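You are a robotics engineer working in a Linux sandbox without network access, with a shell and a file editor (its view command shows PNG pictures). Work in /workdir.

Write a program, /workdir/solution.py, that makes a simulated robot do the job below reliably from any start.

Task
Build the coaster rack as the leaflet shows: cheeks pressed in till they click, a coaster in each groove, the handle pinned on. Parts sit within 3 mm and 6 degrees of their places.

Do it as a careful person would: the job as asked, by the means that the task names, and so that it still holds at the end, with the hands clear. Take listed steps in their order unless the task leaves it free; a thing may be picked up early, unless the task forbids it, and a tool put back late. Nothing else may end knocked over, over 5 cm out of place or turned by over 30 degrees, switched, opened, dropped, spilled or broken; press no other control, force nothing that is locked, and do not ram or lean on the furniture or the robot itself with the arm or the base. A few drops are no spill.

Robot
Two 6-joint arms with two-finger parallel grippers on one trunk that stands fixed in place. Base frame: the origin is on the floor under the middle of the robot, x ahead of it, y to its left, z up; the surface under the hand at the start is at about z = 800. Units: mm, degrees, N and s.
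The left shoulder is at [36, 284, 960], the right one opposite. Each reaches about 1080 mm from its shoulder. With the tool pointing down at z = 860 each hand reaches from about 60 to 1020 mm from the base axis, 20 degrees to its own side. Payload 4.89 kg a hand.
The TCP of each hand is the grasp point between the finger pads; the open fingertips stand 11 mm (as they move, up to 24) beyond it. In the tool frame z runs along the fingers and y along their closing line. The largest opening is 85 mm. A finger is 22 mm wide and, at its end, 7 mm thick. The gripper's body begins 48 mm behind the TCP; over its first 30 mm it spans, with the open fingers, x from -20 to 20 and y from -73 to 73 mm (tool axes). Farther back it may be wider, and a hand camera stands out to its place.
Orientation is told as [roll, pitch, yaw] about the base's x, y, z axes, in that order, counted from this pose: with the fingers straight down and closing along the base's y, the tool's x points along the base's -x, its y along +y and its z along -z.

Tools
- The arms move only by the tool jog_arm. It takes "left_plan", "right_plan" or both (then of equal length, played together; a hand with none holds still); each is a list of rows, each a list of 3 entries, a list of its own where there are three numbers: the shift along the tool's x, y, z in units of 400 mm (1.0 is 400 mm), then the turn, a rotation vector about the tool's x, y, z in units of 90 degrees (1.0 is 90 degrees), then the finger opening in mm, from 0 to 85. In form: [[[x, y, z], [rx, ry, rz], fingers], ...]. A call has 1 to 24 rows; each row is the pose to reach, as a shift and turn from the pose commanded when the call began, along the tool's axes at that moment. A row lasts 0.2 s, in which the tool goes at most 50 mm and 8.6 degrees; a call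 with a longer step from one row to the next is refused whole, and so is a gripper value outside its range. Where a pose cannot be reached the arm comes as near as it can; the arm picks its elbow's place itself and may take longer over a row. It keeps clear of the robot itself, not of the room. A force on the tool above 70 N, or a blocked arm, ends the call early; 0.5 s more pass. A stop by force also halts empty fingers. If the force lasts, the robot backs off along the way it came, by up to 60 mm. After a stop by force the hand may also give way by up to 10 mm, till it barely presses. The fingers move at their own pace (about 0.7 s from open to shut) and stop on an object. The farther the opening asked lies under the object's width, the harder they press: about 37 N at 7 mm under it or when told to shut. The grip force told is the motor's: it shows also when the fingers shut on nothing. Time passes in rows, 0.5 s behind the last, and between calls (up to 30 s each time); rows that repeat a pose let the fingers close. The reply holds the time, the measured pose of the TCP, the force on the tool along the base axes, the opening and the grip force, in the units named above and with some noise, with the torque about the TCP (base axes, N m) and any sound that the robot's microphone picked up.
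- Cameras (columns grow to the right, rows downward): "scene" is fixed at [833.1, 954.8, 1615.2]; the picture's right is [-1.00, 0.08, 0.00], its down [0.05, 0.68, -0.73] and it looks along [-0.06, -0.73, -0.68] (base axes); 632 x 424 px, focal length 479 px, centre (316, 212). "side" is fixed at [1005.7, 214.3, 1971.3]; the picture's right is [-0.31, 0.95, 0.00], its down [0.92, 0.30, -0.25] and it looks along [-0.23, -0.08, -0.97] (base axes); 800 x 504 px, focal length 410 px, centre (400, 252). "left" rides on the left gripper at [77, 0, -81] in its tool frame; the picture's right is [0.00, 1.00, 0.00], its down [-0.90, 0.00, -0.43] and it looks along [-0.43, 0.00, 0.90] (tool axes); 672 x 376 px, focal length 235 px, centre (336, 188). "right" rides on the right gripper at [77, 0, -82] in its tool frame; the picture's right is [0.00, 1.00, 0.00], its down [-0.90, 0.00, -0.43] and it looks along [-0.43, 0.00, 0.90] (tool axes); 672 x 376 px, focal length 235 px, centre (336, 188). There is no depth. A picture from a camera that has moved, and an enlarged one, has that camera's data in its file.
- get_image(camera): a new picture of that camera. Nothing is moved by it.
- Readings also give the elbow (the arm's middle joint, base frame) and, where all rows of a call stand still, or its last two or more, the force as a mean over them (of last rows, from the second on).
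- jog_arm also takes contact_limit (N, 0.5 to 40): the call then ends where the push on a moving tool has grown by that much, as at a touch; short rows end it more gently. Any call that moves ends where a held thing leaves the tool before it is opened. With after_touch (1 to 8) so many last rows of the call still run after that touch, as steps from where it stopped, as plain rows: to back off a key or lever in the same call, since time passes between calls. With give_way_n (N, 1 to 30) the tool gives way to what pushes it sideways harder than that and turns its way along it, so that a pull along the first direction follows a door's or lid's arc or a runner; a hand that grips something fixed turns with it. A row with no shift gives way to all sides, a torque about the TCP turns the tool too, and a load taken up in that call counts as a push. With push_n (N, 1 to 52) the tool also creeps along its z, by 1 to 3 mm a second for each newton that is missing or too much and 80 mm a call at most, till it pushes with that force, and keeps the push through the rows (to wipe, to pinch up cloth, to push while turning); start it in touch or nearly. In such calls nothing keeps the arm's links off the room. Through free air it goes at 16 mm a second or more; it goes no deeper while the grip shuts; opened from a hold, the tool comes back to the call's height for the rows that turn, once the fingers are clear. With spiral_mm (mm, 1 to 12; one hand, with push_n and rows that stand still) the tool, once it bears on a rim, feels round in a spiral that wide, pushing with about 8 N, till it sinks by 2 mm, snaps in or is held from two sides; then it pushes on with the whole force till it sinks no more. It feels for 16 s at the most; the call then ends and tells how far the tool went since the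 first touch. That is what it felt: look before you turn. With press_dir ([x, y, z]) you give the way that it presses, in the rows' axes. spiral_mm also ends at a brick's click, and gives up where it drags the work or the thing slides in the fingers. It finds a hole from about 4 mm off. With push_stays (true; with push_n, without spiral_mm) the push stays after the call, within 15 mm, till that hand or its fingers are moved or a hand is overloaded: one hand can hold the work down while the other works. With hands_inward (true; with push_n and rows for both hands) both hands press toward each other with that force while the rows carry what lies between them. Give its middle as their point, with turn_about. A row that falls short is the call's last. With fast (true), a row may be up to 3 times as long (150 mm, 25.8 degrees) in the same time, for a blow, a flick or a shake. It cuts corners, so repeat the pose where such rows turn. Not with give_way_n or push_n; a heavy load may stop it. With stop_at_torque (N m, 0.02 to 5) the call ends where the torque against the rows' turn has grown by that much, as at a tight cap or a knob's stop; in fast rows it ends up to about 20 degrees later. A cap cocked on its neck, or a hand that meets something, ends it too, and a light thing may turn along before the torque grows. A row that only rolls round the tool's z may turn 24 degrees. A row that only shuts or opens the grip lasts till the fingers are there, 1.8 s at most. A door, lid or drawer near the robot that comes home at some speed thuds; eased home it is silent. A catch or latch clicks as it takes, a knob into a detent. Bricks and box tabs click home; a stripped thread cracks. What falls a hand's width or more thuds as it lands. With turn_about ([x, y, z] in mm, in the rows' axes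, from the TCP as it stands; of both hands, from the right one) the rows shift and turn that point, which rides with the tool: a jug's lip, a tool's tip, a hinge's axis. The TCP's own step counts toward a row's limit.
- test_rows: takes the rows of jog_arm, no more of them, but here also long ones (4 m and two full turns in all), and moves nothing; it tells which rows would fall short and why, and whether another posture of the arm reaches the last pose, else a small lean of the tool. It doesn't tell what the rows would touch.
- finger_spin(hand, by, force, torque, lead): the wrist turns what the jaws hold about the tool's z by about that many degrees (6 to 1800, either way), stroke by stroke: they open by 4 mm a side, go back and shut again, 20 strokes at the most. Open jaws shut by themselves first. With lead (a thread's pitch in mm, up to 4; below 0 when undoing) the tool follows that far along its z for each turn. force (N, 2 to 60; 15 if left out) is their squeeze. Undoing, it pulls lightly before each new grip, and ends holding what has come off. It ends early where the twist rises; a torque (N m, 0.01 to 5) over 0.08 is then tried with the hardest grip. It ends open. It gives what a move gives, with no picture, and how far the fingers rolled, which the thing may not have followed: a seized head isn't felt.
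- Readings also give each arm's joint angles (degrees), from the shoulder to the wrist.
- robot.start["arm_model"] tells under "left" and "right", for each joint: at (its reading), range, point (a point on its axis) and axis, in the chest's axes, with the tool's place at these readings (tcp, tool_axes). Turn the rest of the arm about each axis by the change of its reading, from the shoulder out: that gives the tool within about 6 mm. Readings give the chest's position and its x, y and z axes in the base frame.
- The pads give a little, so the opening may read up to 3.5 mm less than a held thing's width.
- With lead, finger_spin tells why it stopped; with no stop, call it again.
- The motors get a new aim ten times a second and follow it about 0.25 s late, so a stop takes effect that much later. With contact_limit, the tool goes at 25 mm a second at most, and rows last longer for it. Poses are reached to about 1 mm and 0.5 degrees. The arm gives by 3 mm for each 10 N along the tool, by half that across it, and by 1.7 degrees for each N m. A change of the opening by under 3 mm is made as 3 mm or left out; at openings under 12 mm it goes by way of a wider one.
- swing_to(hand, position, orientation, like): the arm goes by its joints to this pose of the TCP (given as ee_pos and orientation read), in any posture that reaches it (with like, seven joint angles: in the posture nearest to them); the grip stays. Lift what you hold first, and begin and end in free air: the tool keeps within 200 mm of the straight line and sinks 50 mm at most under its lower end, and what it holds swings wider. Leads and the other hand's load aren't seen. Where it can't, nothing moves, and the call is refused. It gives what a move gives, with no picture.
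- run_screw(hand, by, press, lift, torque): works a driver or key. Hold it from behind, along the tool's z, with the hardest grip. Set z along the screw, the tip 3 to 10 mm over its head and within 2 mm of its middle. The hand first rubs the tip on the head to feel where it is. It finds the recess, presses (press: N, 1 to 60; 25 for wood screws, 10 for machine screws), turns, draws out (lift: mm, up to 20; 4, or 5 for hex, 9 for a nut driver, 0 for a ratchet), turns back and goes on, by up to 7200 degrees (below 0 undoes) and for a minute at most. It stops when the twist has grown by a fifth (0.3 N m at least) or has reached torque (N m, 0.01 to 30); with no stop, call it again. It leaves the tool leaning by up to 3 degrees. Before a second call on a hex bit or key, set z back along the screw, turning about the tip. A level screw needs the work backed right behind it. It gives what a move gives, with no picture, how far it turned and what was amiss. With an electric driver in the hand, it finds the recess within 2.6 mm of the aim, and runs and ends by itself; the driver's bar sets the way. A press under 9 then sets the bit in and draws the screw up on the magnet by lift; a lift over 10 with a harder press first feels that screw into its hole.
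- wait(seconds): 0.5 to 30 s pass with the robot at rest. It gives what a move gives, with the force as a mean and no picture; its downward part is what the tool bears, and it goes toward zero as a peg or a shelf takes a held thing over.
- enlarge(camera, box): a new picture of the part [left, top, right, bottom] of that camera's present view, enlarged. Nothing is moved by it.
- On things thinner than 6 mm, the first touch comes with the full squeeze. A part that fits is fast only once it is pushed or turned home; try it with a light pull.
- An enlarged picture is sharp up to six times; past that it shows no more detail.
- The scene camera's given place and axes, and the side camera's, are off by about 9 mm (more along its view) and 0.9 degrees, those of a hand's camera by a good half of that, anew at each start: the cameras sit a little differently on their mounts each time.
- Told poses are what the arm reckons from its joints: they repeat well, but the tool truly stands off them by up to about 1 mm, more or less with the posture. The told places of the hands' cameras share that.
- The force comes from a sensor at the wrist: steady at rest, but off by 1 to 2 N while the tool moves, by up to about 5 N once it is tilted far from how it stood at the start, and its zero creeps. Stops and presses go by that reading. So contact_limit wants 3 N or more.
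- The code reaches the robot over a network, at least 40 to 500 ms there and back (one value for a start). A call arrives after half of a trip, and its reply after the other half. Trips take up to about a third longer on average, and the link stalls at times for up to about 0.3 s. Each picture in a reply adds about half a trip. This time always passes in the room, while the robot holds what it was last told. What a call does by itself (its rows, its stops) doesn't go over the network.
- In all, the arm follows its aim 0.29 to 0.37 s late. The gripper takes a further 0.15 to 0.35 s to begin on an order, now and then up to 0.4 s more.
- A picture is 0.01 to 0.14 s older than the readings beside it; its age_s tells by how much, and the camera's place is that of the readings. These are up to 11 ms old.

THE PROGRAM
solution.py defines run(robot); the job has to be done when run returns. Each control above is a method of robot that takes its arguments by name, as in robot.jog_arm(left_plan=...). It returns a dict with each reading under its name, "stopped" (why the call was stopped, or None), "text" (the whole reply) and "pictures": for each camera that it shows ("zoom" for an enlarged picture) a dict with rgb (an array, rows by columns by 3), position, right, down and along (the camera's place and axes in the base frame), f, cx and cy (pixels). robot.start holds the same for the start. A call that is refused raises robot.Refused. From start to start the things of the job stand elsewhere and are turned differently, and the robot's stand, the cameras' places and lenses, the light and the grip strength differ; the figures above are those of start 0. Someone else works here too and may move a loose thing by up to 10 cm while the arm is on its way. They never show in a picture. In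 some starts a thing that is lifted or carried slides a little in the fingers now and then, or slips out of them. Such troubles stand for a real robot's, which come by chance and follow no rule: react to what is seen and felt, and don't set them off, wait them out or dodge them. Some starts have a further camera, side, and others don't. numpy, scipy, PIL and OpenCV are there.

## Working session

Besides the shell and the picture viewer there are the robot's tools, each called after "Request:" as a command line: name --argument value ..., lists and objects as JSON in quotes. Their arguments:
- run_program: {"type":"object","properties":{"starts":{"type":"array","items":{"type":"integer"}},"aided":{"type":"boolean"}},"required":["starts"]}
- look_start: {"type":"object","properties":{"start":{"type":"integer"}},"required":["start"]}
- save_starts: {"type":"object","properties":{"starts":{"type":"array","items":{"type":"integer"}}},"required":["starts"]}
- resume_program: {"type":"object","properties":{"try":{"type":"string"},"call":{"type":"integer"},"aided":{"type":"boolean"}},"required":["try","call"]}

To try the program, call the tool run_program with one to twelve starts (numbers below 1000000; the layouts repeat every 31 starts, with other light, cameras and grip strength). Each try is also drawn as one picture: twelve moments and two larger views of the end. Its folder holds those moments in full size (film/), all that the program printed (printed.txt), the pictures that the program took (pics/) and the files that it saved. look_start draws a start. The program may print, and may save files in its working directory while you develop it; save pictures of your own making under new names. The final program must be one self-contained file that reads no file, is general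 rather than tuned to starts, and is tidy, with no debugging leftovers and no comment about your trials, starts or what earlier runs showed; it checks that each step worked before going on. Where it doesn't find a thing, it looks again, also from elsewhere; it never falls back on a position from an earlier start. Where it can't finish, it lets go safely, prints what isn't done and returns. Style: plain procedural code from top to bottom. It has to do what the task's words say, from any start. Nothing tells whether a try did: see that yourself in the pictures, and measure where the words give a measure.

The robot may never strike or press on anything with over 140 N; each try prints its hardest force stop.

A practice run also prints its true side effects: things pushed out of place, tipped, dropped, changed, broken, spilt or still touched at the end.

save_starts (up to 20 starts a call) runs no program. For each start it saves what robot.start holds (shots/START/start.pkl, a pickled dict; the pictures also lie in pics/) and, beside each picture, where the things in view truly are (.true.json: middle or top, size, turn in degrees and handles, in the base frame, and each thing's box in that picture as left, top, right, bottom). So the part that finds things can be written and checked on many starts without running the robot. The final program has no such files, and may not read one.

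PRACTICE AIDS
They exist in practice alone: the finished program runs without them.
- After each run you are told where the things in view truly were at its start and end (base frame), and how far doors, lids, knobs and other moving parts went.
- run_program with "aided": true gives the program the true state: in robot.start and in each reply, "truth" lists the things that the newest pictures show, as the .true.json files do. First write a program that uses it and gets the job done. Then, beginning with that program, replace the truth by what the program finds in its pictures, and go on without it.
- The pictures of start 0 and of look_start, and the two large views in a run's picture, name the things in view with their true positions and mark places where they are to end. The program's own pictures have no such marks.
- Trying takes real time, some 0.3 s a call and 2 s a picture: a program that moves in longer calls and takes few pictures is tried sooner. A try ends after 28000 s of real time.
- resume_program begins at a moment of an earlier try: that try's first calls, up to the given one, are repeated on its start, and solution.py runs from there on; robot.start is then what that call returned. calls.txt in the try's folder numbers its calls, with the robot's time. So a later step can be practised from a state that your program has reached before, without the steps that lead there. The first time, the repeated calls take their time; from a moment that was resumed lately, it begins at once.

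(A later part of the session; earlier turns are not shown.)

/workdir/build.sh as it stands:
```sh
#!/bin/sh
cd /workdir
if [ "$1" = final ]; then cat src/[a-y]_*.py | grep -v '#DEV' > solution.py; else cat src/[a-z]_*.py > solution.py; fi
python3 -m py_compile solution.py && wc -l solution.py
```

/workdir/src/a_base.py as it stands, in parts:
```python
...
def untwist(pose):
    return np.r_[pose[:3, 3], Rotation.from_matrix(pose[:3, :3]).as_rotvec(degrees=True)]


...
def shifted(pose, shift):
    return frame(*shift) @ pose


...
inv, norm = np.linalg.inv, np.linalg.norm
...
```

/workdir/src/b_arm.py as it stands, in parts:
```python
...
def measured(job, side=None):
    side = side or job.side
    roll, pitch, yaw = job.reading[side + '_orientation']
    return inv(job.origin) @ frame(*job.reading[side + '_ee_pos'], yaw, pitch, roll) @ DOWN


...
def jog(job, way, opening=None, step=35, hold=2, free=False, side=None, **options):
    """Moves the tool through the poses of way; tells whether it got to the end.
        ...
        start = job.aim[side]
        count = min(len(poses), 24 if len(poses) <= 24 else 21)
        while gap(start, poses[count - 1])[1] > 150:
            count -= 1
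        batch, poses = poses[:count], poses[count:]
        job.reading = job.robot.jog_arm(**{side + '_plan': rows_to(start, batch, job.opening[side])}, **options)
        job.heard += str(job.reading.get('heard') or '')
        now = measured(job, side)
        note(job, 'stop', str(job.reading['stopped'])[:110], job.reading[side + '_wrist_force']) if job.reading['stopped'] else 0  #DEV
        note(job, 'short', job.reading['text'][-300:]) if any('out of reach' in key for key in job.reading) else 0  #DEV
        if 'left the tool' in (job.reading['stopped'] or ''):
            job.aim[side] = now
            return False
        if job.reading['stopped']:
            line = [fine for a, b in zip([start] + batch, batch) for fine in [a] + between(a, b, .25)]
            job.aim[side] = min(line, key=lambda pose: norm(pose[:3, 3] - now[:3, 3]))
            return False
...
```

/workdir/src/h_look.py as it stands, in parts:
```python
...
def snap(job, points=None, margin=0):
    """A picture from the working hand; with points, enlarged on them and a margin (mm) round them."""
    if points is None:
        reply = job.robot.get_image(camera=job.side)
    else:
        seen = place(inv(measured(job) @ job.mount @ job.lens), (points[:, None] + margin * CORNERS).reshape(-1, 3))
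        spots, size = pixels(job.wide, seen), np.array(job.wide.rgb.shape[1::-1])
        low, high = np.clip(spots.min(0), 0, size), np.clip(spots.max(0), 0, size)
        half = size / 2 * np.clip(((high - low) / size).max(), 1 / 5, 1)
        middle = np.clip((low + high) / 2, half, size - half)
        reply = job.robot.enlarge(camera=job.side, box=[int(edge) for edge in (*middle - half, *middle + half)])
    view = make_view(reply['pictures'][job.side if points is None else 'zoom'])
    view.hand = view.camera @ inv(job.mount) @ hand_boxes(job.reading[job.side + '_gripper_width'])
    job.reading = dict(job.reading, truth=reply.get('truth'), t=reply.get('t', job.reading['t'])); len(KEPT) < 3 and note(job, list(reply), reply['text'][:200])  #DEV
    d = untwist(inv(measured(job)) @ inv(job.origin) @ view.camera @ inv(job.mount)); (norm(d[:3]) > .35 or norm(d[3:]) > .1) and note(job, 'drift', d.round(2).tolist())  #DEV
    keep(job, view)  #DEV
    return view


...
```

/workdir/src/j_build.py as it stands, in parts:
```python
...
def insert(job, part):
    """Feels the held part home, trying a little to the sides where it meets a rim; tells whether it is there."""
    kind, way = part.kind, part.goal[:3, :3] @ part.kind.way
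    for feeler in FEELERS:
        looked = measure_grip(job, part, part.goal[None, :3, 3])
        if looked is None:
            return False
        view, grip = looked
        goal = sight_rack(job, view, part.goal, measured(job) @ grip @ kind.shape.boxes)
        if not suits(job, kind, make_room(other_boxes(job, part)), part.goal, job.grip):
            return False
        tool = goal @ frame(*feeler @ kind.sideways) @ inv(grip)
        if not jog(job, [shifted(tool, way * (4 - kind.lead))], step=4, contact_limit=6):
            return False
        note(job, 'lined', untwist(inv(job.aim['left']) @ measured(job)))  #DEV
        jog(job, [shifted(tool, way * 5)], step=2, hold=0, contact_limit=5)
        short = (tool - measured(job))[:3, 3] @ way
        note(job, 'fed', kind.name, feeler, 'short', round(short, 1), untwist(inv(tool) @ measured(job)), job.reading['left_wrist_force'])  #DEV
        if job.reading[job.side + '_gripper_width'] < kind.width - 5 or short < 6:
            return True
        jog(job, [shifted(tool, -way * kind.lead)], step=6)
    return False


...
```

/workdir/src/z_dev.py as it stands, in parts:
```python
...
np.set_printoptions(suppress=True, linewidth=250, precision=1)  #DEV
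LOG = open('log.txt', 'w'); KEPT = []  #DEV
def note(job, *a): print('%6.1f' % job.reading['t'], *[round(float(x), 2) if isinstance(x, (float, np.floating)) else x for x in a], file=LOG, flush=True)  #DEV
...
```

View /workdir/runs/019_start0/film.png

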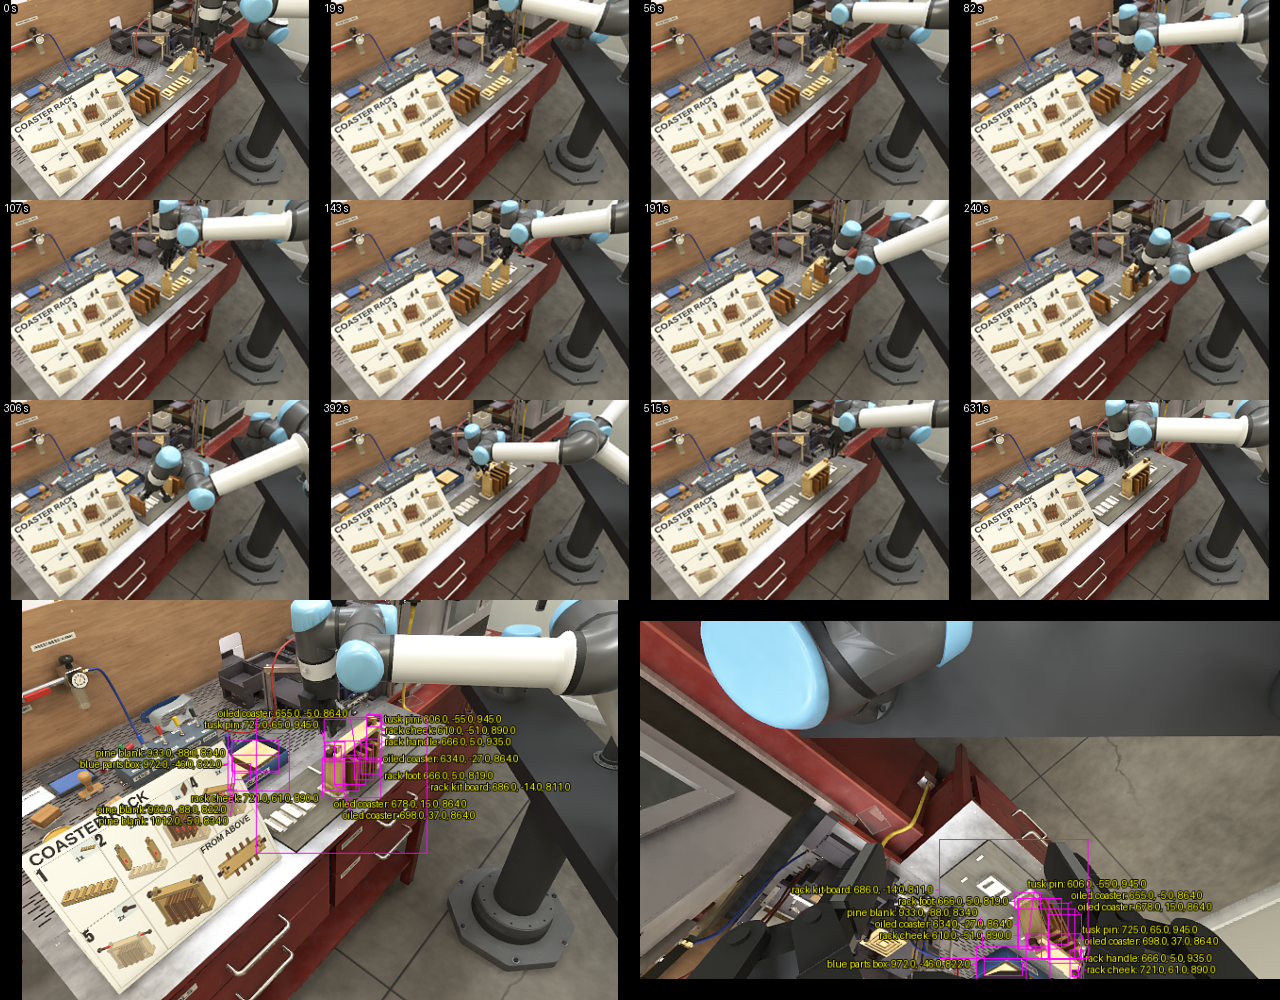

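```bash
cd /workdir; cut -c1-220 runs/019_start0/log.txt; cat runs/019_start0/printed.txt
```

```text
   5.6 guesses [(array([ 694.,  -12., -135.]), 0.71), (array([934., 292.,  50.]), 0.29), (array([ 686.,  -20., -135.]), 0.58), (array([990., 284.,  45.]), 0.12)]
  10.9 ['stopped', 'text', 'taken', 'truth', 'pictures'] taken
  10.9 drift [0.47, 0.11, -0.21, -0.02, 0.02, -0.05]
  10.9 kit [18. -6.  0.  0.  0.  0.] 0.78
  14.9 ['stopped', 'text', 'taken', 'truth', 'pictures'] taken
  14.9 drift [0.76, -0.05, -0.11, -0.01, 0.02, -0.05]
  18.9 ['stopped', 'text', 'taken', 'truth', 'pictures'] taken
  18.9 drift [0.86, -0.11, 0.03, -0.02, 0.05, -0.05]
  22.4 drift [0.43, -0.09, 0.21, -0.03, 0.04, -0.05]
  25.8 drift [0.74, -0.12, 0.04, 0.03, 0.06, -0.06]
  32.2 drift [-0.47, -0.49, 0.43, 0.02, 0.02, 0.0]
  32.2 drift [-0.53, -0.41, 0.45, 0.02, 0.02, 0.0]
  38.0 drift [0.95, -0.11, 0.01, 0.03, 0.05, -0.03]
  38.0 drift [0.95, -0.11, 0.01, 0.03, 0.05, -0.03]
  43.8 drift [1.18, -1.22, -0.55, -0.05, 0.02, -0.02]
  43.8 drift [1.18, -1.22, -0.55, -0.05, 0.02, -0.02]
  43.8 calibrated [-11.4   1.3  -0.5  -0.   -0.    0. ] 0.86 [-1.8 -0.4 -5.2 -0.5  0.4  0.3] 10
  43.8 calibrated [ 0.  0. -0. -0. -0.  0.] 0.85 [-1.8 -0.3 -5.1 -0.4  0.5  0.3] 10
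  43.8 colours handle [(array([ 184.,  101., -168.]), 0.85), (array([212., 113.,  12.]), 0.56)]
  43.8 colours pin [(array([318., -73., 150.]), 0.92), (array([378.,  25., 102.]), 0.78)]
  43.8 colours pin [(array([378.,  25., 102.]), 0.78), (array([370.,  55., -78.]), 0.49)]
  43.8 hemmed? handle 2 2.4 2.4
  43.8 hemmed? pin 2 2.7 2.7
  43.8 hemmed? pin 2 0.0 0.0
  43.8 plan cheek (np.float64(0.4), array([   0. ,    0. ,   60. , -127.3,  127.3,    0. ]), 26, np.float64(-79.0))
  55.9 drift [0.74, 0.29, -0.36, 0.03, 0.0, -0.02]
  55.9 hover cheek [-0.1 -0.1  0.1 -0.4 -0.1 -0.1] 0.87 @[155.9  -0.1  84.1] y-0 t0 TRUE d[0.1 0.5 0.4] y-0 t0
  64.2 took cheek 12.0 36.9 [ 0.1  0.4 -0.5  0.1 -0.3  0.1]
  64.2 way cheek [[156, 0, 105], [105, 32, 98], [57, 32, 98], [9, 32, 91], [-39, 12, 111], [-79, -28, 111], [-79, -28, 111]]
  84.6 drift [0.89, -0.24, 0.18, 0.05, 0.06, -0.0]
  84.6 grip cheek [-0.3  0.9 -2.   0.3  0.2 -0. ] 0.68 @[-80.2 -27.7 112.9] y-0 t0 TRUE d[ 0.  -0.1 -1.4] y-0 t0
  84.6 slid? [ 0.2  0.9  0.   0.3 -0.5  0.1] 0.88
  84.6 rack [ 0.1  0.1 -0. ] 0.91
  87.4 lined [ 0.6 -0.  -0.4 -0.1 -0.5  0.1]
  89.9 stop stopped in row 7 (left hand): the force on the tool changed by as much as was asked; the commanded pose now li [0.0, 0.3, -0.7]
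  89.9 fed cheek (0, 0) short 9.5 [-0.   0.2 -9.5 -0.1 -0.3  0.1] [0.0, 0.3, -0.7]
  91.9 drift [0.51, 0.12, 0.16, 0.04, -0.01, -0.05]
  91.9 grip cheek [-0.5  0.4  0.1 -0.1 -0.   0. ] 0.9 @[-80.  -28.1 110.7] y-0 t0 TRUE d[ 0.5 -0.4 -0.2] y-0 t0
  91.9 rack [-0.5  0.4 -0.1] 0.89
  94.6 lined [ 0.5  0.3  0.  -0.1 -0.3  0. ]
  97.7 stop stopped in row 11 (left hand): the force on the tool changed by as much as was asked; the commanded pose now l [0.0, 0.0, 0.9]
  97.7 fed cheek (1.3, 0) short 1.3 [ 0.2  0.4 -1.3 -0.1 -0.3  0. ] [0.0, 0.0, 0.9]
 103.0 pressed snap [-1.1 -0.2 -1.3]
 107.1 drift [0.8, -0.18, 0.07, -0.02, 0.0, 0.02]
 107.1 rack [-0.1  0.1 -0.1] 0.89
 107.1 placed cheek [-0.1 -1.3  0.2 -1.2  0.1 -0.1] 0.76 @[-79.1 -29.3  90.2] y-0 t1 TRUE d[0.4 1.5 0.3] y-0 t0
 107.1 plan cheek (np.float64(0.2), array([   0. ,    0. ,   60. , -127.3,  127.3,    0. ]), 26, np.float64(79.0))
 111.6 drift [0.6, -0.26, 0.28, 0.0, 0.01, -0.0]
 111.6 hover cheek [ 0.2 -0.1  0.1 -0.4 -0.1 -0. ] 0.89 @[204.2  -0.1  84.1] y-0 t0 TRUE d[-0.1  0.6  0.4] y-0 t0
 119.5 took cheek 12.0 36.6 [ 0.1  0.5 -0.3  0.1 -0.1  0.1]
 119.5 way cheek [[204, 0, 105], [151, 0, 105], [115, -24, 111], [79, -28, 111]]
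 131.6 drift [0.45, 0.03, 0.07, -0.0, -0.0, 0.0]
 131.6 grip cheek [-0.3  1.1 -0.1  0.3 -0.5 -0. ] 0.88 @[ 77.3 -27.4 110.8] y-0 t0 TRUE d[0.2 0.2 0.7] y-0 t0
 131.6 rack [-0.2  0.2  0.1] 0.85
 134.2 lined [ 0.3 -0.1 -0.3 -0.   0.2  0. ]
 137.5 stop stopped in row 11 (left hand): the force on the tool changed by as much as was asked; the commanded pose now l [0.5, 0.2, 1.2]
 137.5 fed cheek (0, 0) short 1.3 [-0.2  0.1 -1.3  0.1  0.2  0. ] [0.5, 0.2, 1.2]
 142.9 pressed snap [-0.1  0.6 -1.4]
 146.8 drift [0.47, -0.2, 0.19, 0.0, 0.01, -0.04]
 146.8 rack [-0.4  0.2 -0.1] 0.84
 146.8 placed cheek [-0.1 -1.2  0.2 -1.3  0.1 -0.1] 0.74 @[ 78.9 -29.2  90.2] y-0 t1 TRUE d[0.7 1.4 0.4] y-0 t0
 146.8 hemmed? handle 7 2.4 2.4
 146.8 hemmed? pin 7 2.7 2.7
 146.8 hemmed? pin 7 0.0 0.0
 146.8 plan coaster (np.float64(5.3), array([  -0. ,  -45.2,   37.1, -116.4,  116.4,   20.5]), 20, np.float64(45.0))
 154.9 drift [0.75, -0.1, -0.21, -0.01, 0.05, 0.04]
 154.9 hover coaster [ 0.1  0.6 -0.1 -0.   0.  -0. ] 0.94 @[-160.9    0.6   59.4] y-0 t0 TRUE d[ 0.1 -0.1  0.1] y-0 t0
 163.0 took coaster 12.0 36.9 [-0.2 -0.3 -0.6  0.  -0.  -0. ]
 163.0 way coaster [[-161, 1, 81], [-159, 52, 80], [-115, 84, 80], [-67, 84, 80], [-19, 84, 76], [9, 40, 86], [25, -8, 87], [45, -28, 86]]
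 188.5 drift [0.73, -0.15, -0.2, -0.05, 0.0, -0.06]
 188.5 grip coaster [ 0.2  0.3 -0.4  0.1 -0.2  0.1] 0.9 @[ 45.1 -28.4  86.4] y-0 t0 TRUE d[0.6 0.6 0.1] y-0 t0
 188.5 rack [-0.3  0.2 -0.3] 0.81
 191.2 lined [-0.4  0.5  0.2  0.1 -0.1  0. ]
 194.7 stop stopped in row 12 (left hand): the force on the tool changed by as much as was asked; the commanded pose now l [0.2, -0.5, -0.2]
 194.7 fed coaster (0, 0) short 0.5 [-0.3  0.2 -0.4 -0.  -0.2  0. ] [0.2, -0.5, -0.2]
 199.0 drift [0.66, -0.22, -0.37, 0.06, 0.0, 0.06]
 199.0 rack [-0.2  0.   0.3] 0.81
 199.0 placed coaster [-0.2  0.7 -0.1  0.1 -0.   0. ] 0.89 @[ 44.8 -27.3  64.4] y0 t0 TRUE d[0.2 0.2 0.2] y-0 t0
 199.0 plan coaster (np.float64(5.2), array([  -0. ,  -45.2,   37.1, -116.4,  116.4,   20.5]), 20, np.float64(-45.0))
 205.1 drift [0.81, -0.11, -0.33, -0.04, -0.01, -0.04]
 205.1 hover coaster [ 0.2  0.4 -0.2  0.   0.  -0.1] 0.93 @[-196.8    0.4   59.3] y-0 t0 TRUE d[0.7 0.1 0.2] y-0 t0
 213.3 took coaster 12.0 36.7 [ 0.4  0.  -0.3 -0.   0.  -0.1]
 213.3 way coaster [[-197, 1, 81], [-161, 40, 80], [-129, 76, 80], [-81, 84, 81], [-33, 84, 76], [-9, 52, 86], [-13, 4, 86], [-45, -28, 86]]
 237.5 drift [1.11, -0.36, -0.1, -0.02, 0.06, 0.04]
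 237.5 grip coaster [ 0.2  0.5 -0.   0.1  0.1  0.1] 0.86 @[-44.9 -27.9  86.5] y-0 t0 TRUE d[0.1 0.1 1.1] y-0 t0
 237.5 rack [-0.2  0.1 -0.2] 0.87
 240.1 lined [ 0.4 -0.3 -0.1 -0.1  0.2 -0.3]
 243.6 stop stopped in row 12 (left hand): the force on the tool changed by as much as was asked; the commanded pose now l [0.2, -0.9, 0.0]
 243.6 fed coaster (0, 0) short 0.1 [-0.4 -0.2  0.1 -0.   0.1 -0.2] [0.2, -0.9, 0.0]
 247.7 drift [0.61, 0.08, -0.04, -0.04, -0.01, -0.06]
 247.7 rack [-0.4  0.1  0.1] 0.86
 247.7 placed coaster [-0.2  0.6 -0.2  0.1  0.   0.3] 0.92 @[-45.2 -27.4  64.3] y0 t0 TRUE d[-0.4  0.3  0.2] y-0 t0
 247.7 plan coaster (np.float64(6.1), array([  -0. ,   -0. ,   38.5, -127.3,  127.3,    0. ]), 20, np.float64(15.0))
 253.6 drift [0.59, -0.23, -0.06, 0.01, 0.0, -0.03]
 253.6 hover coaster [ 0.1  0.6 -0.2 -0.  -0.1 -0.1] 0.95 @[-232.9    0.6   59.3] y-0 t0 TRUE d[-0.  -0.   0.2] y-0 t0
 261.7 took coaster 12.0 37.5 [ 0.1 -0.2 -0.2 -0.1  0.1 -0.1]
 261.7 way coaster [[-233, 1, 81], [-181, 4, 81], [-133, 52, 81], [-85, 72, 67], [-37, 84, 74], [-1, 56, 86], [3, 8, 86], [15, -28, 86]]
 289.6 drift [0.39, -0.05, 0.05, 0.03, 0.01, -0.03]
 289.6 grip coaster [-0.4  0.5  0.5 -0.   0.1 -0.1] 0.91 @[ 14.  -27.2  85.9] y0 t0 TRUE d[ 0.6 -0.6  0.6] y-0 t0
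 289.6 rack [-0.4  0.6 -0. ] 0.82
 291.9 lined [-0.3  0.8  0.   0.   0.1 -0.1]
 295.3 stop stopped in row 12 (left hand): the force on the tool changed by as much as was asked; the commanded pose now l [-0.3, -0.1, 0.6]
 295.3 fed coaster (0, 0) short -0.6 [-0.1  0.3  0.6  0.   0.1 -0.1] [-0.3, -0.1, 0.6]
 299.6 drift [0.56, 0.08, 0.08, 0.03, 0.03, -0.02]
 299.6 rack [-0.3 -0.1  0.1] 0.85
 299.6 placed coaster [-0.4  0.2 -0.3 -0.1  0.   0.1] 0.94 @[ 14.6 -27.8  64.2] y0 t0 TRUE d[-0.   0.   0.3] y-0 t0
 299.6 plan coaster (np.float64(13.2), array([  -0. ,  -47.9,   40.9, -112.2,  112.2,   26.9]), 20, np.float64(-15.0))
 306.0 drift [0.69, -0.01, -0.28, 0.03, -0.03, 0.01]
 306.0 hover coaster [ 0.2  0.7 -0.2  0.1 -0.  -0. ] 0.93 @[-268.8    0.7   59.3] y-0 t0 TRUE d[ 0.6 -0.2  0.3] y-0 t0
 314.2 took coaster 12.0 37.1 [ 0.1  0.5 -0.1 -0.2 -0.1  0.3]
 314.2 way coaster [[-268, 1, 81], [-215, 52, 81], [-167, 92, 67], [-119, 92, 81], [-71, 84, 82], [-27, 84, 81], [-15, 48, 86], [-15, 0, 86], [-15, -28, 86]]
 341.4 drift [0.71, -0.35, -0.12, 0.05, -0.02, -0.03]
 341.4 grip coaster [ 0.8  0.9 -1.  -0.1  0.1  0.3] 0.88 @[-16.3 -28.1  87.1] y-0 t0 TRUE d[0.5 1.  0.4] y-0 t0
 341.4 rack [0. 0. 0.] 0.75
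 344.1 lined [-0.3  0.7  0.6 -0.  -0.1 -0.3]
 347.6 stop stopped in row 12 (left hand): the force on the tool changed by as much as was asked; the commanded pose now l [1.2, -0.3, -0.8]
 347.6 fed coaster (0, 0) short 0.2 [-0.7  0.1  0.1 -0.1 -0.2 -0.3] [1.2, -0.3, -0.8]
 351.8 drift [0.6, -0.17, -0.27, -0.03, 0.01, -0.01]
 351.8 rack [-0.1 -0.2  0.2] 0.8
 351.8 placed coaster [-0.4  2.  -0.  -0.   0.1  0.1] 0.89 @[-15.4 -26.   64.5] y0 t0 TRUE d[ 0.2 -0.4  0. ] y-0 t0
 357.8 drift [0.48, 0.14, 0.06, 0.01, -0.01, -0.02]
 360.9 drift [0.77, -0.36, 0.02, -0.03, 0.0, 0.01]
 360.9 colours handle [(array([186., 101.,  12.]), 0.96), (array([214., 113.,  12.]), 0.69)]
 360.9 closely handle @[186.2 108.5  12.6] y11 t10 TRUE d[ 0.9  0.8 -0.1] y-169 t9 0.84
 360.9 plan handle (np.float64(5.2), array([-43.4,   0. ,  18.8,   0. , 166. ,   0. ]), 55, np.float64(0.0))
 370.3 drift [1.2, -1.4, -0.19, 0.01, 0.0, -0.05]
 370.3 hover handle [ 0.1 -0.2 -0.3  0.2 -0.3 -0.1] 0.94 @[186.3 108.3  12.4] y11 t9 TRUE d[0.8 1.  0.1] y-169 t9
 379.2 took handle 44.4 37.5 [-0.1  0.3  0.  -0.  -0.2 -0.1]
 379.2 way handle [[186, 108, 25], [140, 96, 32], [140, 96, 32], [92, 100, 32], [44, 96, 48], [4, 52, 128], [0, 4, 178], [0, -28, 177]]
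 404.2 drift [1.39, -1.58, -0.37, -0.01, 0.03, -0.04]
 404.2 grip handle [ 0.1 -0.6 -0.1  0.9 -0.1 -0.1] 0.84 @[  0.2 -28.5 176.7] y-0 t1 TRUE d[0.2 0.7 0.8] y180 t3
 404.2 rack [-0.4 -0.8 -0.1] 0.91
 406.9 lined [-0.1  0.   0.1 -0.2 -0.1  0. ]
 412.2 stop stopped in row 22 (left hand): the force on the tool changed by as much as was asked; the commanded pose now l [-0.1, 0.6, 1.2]
 412.2 fed handle (0, 0) short 0.8 [ 0.1  0.2 -0.9 -0.3 -0.1  0. ] [-0.1, 0.6, 1.2]
 416.3 drift [0.92, -1.57, -0.02, -0.01, 0.04, -0.04]
 416.3 rack [-0.2 -0.3  0.1] 0.84
 416.3 placed handle [-0.4  0.3 -0.1  0.  -0.  -0. ] 0.86 @[ -0.4 -27.7 134.9] y-0 t0 TRUE d[0.1 0.5 0.6] y180 t0
 422.2 drift [0.74, 0.32, 0.18, 0.06, 0.01, 0.02]
 425.4 drift [0.72, -0.02, 0.06, 0.07, -0.0, -0.06]
 425.4 colours pin [(array([320., -73., 150.]), 1.0), (array([290., -53., -36.]), 0.68)]
 425.4 closely pin @[303.4 -64.8  13.6] y149 t11 TRUE d[ 0.4  0.9 -0.1] y-31 t12 0.84
 425.4 plan pin (np.float64(4.0), array([ -9.2,   0. ,  21.6, 179.3,  -0. ,  15.7]), 30, np.float64(102.5))
 437.2 drift [0.66, -1.68, 0.16, 0.07, 0.06, -0.05]
 437.2 hover pin [ 1.8  1.6 -0.   0.1  0.1  1.2] 0.09 @[300.9 -65.7  13.9] y150 t11 TRUE d[61.6 -7.5 -6.3] y-21 t7
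 448.6 drift [0.79, -0.06, -0.04, 0.02, -0.01, -0.01]
 451.9 drift [0.54, -0.08, -0.08, -0.01, -0.03, -0.02]
 451.9 colours pin [(array([348., -72., -12.]), 0.7), (array([322., -56., -30.]), 0.04)]
 451.9 closely pin @[363.2 -75.2  12. ] y-21 t15 TRUE d[-0.8  2.  -4.5] y-21 t7 0.37
 459.5 drift [0.94, 0.11, -0.04, -0.03, 0.05, -0.04]
 463.4 drift [0.71, -0.08, -0.02, -0.02, 0.03, -0.05]
 467.0 drift [0.65, 0.11, -0.0, -0.01, 0.05, -0.05]
 470.4 drift [0.58, -0.24, -0.01, -0.02, 0.05, -0.04]
 470.4 colours pin [(array([378., -79., 162.]), 0.86), (array([348., -69., -18.]), 0.53)]
 474.2 drift [0.75, -0.08, -0.11, 0.03, 0.07, -0.03]
 477.6 drift [0.73, -0.19, -0.04, 0.02, 0.05, -0.02]
 477.6 colours pin [(array([376., -79., 162.]), 1.0), (array([346., -71., -12.]), 0.66)]
 477.6 closely pin @[361.7 -73.9   7. ] y158 t7 TRUE d[0.7 0.7 0.5] y-21 t7 0.89
 477.6 plan pin (np.float64(2.3), array([ -9.2,   0. ,  19.6, 179.3,  -0. ,  15.7]), 30, np.float64(102.5))
 484.0 drift [0.97, -1.91, -0.01, 0.03, 0.05, -0.01]
 484.0 hover pin [-0.1  0.2 -0.2  0.2 -0.1  0. ] 0.89 @[361.8 -74.2   6.8] y158 t7 TRUE d[0.7 1.  0.7] y-21 t7
 492.3 took pin 15.9 37.2 [ 0.5  0.3  0.4  0.4 -0.  -0.2]
 492.3 way pin [[379, -81, 19], [350, -80, 19], [326, -80, 23], [278, -80, 27], [230, -64, 27], [182, -52, 40], [146, -28, 145]]
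 515.4 drift [0.82, -1.4, 0.18, 0.05, 0.04, -0.02]
 515.4 grip pin [ 0.  -0.5 -0.2  0.3 -0.2 -0.5] 0.78 @[126.9 -28.3 146. ] y-180 t0 TRUE d[0.1 1.2 0.6] y1 t1
 515.4 rack [0. 0. 0.] 0
 517.7 lined [ 0.3  0.9 -0.3  0.  -0.2  0.1]
 523.4 stop stopped in row 23 (left hand): the force on the tool changed by as much as was asked; the commanded pose now l [-1.6, -1.0, -0.9]
 523.4 fed pin (0, 0) short -0.9 [ 1.   0.4 -0.4  0.  -0.3  0.1] [-1.6, -1.0, -0.9]
 527.5 drift [1.21, -1.32, 0.28, -0.02, 0.08, -0.04]
 527.5 rack [-0.7 -0.4  0. ] 0.71
 527.5 placed pin [ 0.4 -0.6 -0.2 -0.   0.3  0.1] 0.86 @[ 84.1 -27.5 145.1] y-180 t0 TRUE d[0.4 0.3 0.4] y-0 t0
 532.8 drift [0.79, 0.1, -0.12, 0.0, 0.05, 0.0]
 536.1 drift [0.75, -0.27, -0.04, 0.03, -0.03, -0.07]
 536.1 colours pin [(array([378.,  25.,  96.]), 1.0), (array([372.,  55., -78.]), 0.67)]
 536.1 closely pin @[375.9  41.9   7.1] y96 t7 TRUE d[0.8 0.9 0.4] y-84 t7 0.83
 536.1 plan pin (np.float64(3.1), array([ -9.2,   0. ,  19.6, 179.3,  -0. ,  15.7]), 30, np.float64(-102.5))
 546.9 drift [-0.23, -1.94, -0.03, 0.03, 0.08, -0.04]
 546.9 hover pin [-0.2  0.2 -0.5 -0.2 -0.1  0. ] 0.87 @[375.6  41.6   6.6] y96 t7 TRUE d[1.  1.2 0.9] y-84 t7
 555.1 took pin 15.9 36.3 [ 0.1 -0.2 -0.3  0.3 -0.1 -0. ]
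 555.1 way pin [[378, 24, 19], [346, 56, 19], [346, 68, 23], [346, 68, 23], [334, 80, 18], [286, 104, 25], [238, 104, 25], [190, 104, 25], [142, 104, 25], [94, 104, 25], [46, 100, 31], [-2, 92, 27], [-50, 84, 34], [-98, 
 616.0 drift [-0.77, -0.52, -0.14, -0.01, 0.01, -0.04]
 616.0 grip pin [ 0.1 -0.1 -0.3  0.2  0.1  0.3] 0.81 @[-127.4  -28.8  146.2] y-0 t0 TRUE d[1.2 0.3 0.3] y180 t1
 616.0 rack [0. 0. 0.] 0
 618.5 lined [ 0.1  0.3 -0.6  0.3  0.1 -0.1]
 624.3 stop stopped in row 23 (left hand): the force on the tool changed by as much as was asked; the commanded pose now l [2.0, 2.4, -0.4]
 624.3 fed pin (0, 0) short -0.6 [ 0.7  0.5 -0.8  0.3 -0.1 -0.1] [2.0, 2.4, -0.4]
 628.1 drift [-0.59, -0.42, -0.29, -0.0, 0.05, -0.04]
 628.1 rack [0.1 0.  0. ] 0.74
 628.1 placed pin [ 0.4 -0.5 -0.1 -0.1  0.2  0.2] 0.87 @[-84.1 -28.5 145.2] y0 t0 TRUE d[1.1 0.7 0.3] y180 t0
```

```bash
cd /workdir; python3 - <<'E'
p='src/h_look.py'; s=open(p).read()
import re
s='\n'.join(l for l in s.split('\n') if "'drift'" not in l)
s=s.replace("; len(KEPT) < 3 and note(job, list(reply), reply['text'][:200])","")
open(p,'w').write(s)
p='src/j_build.py'; s=open(p).read()
s=s.replace("""        if not jog(job, [shifted(tool, way * (4 - kind.lead))], step=4, contact_limit=6):
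            return False
        note(job, 'lined', untwist(inv(job.aim['left']) @ measured(job)))  #DEV
        jog(job, [shifted(tool, way * 5)], step=2, hold=0, contact_limit=5)
""","""        job.aim[job.side] = measured(job)
        if not jog(job, [shifted(tool, way * (6 - kind.lead))], step=4, contact_limit=6):
            return False
        note(job, 'lined', untwist(inv(job.aim['left']) @ measured(job)))  #DEV
        job.aim[job.side] = measured(job)
        jog(job, [shifted(tool, way * (7 - kind.lead)), shifted(tool, way * 5)], step=2.2, hold=0, contact_limit=5)
""")
open(p,'w').write(s)
p='src/b_arm.py'; s=open(p).read()
s=s.replace("str(job.reading['stopped'])[:110]","str(job.reading['stopped'])[:70].replace('the force on the tool changed by as much as was asked', 'touch').replace('(left hand)', '')")
open(p,'w').write(s)
p='src/z_dev.py'; s=open(p).read()
s=s.replace("LOG = open","np.set_printoptions(legacy='1.25')  #DEV\nLOG = open")
open(p,'w').write(s)
E
./build.sh
```

```text
1284 solution.py
```

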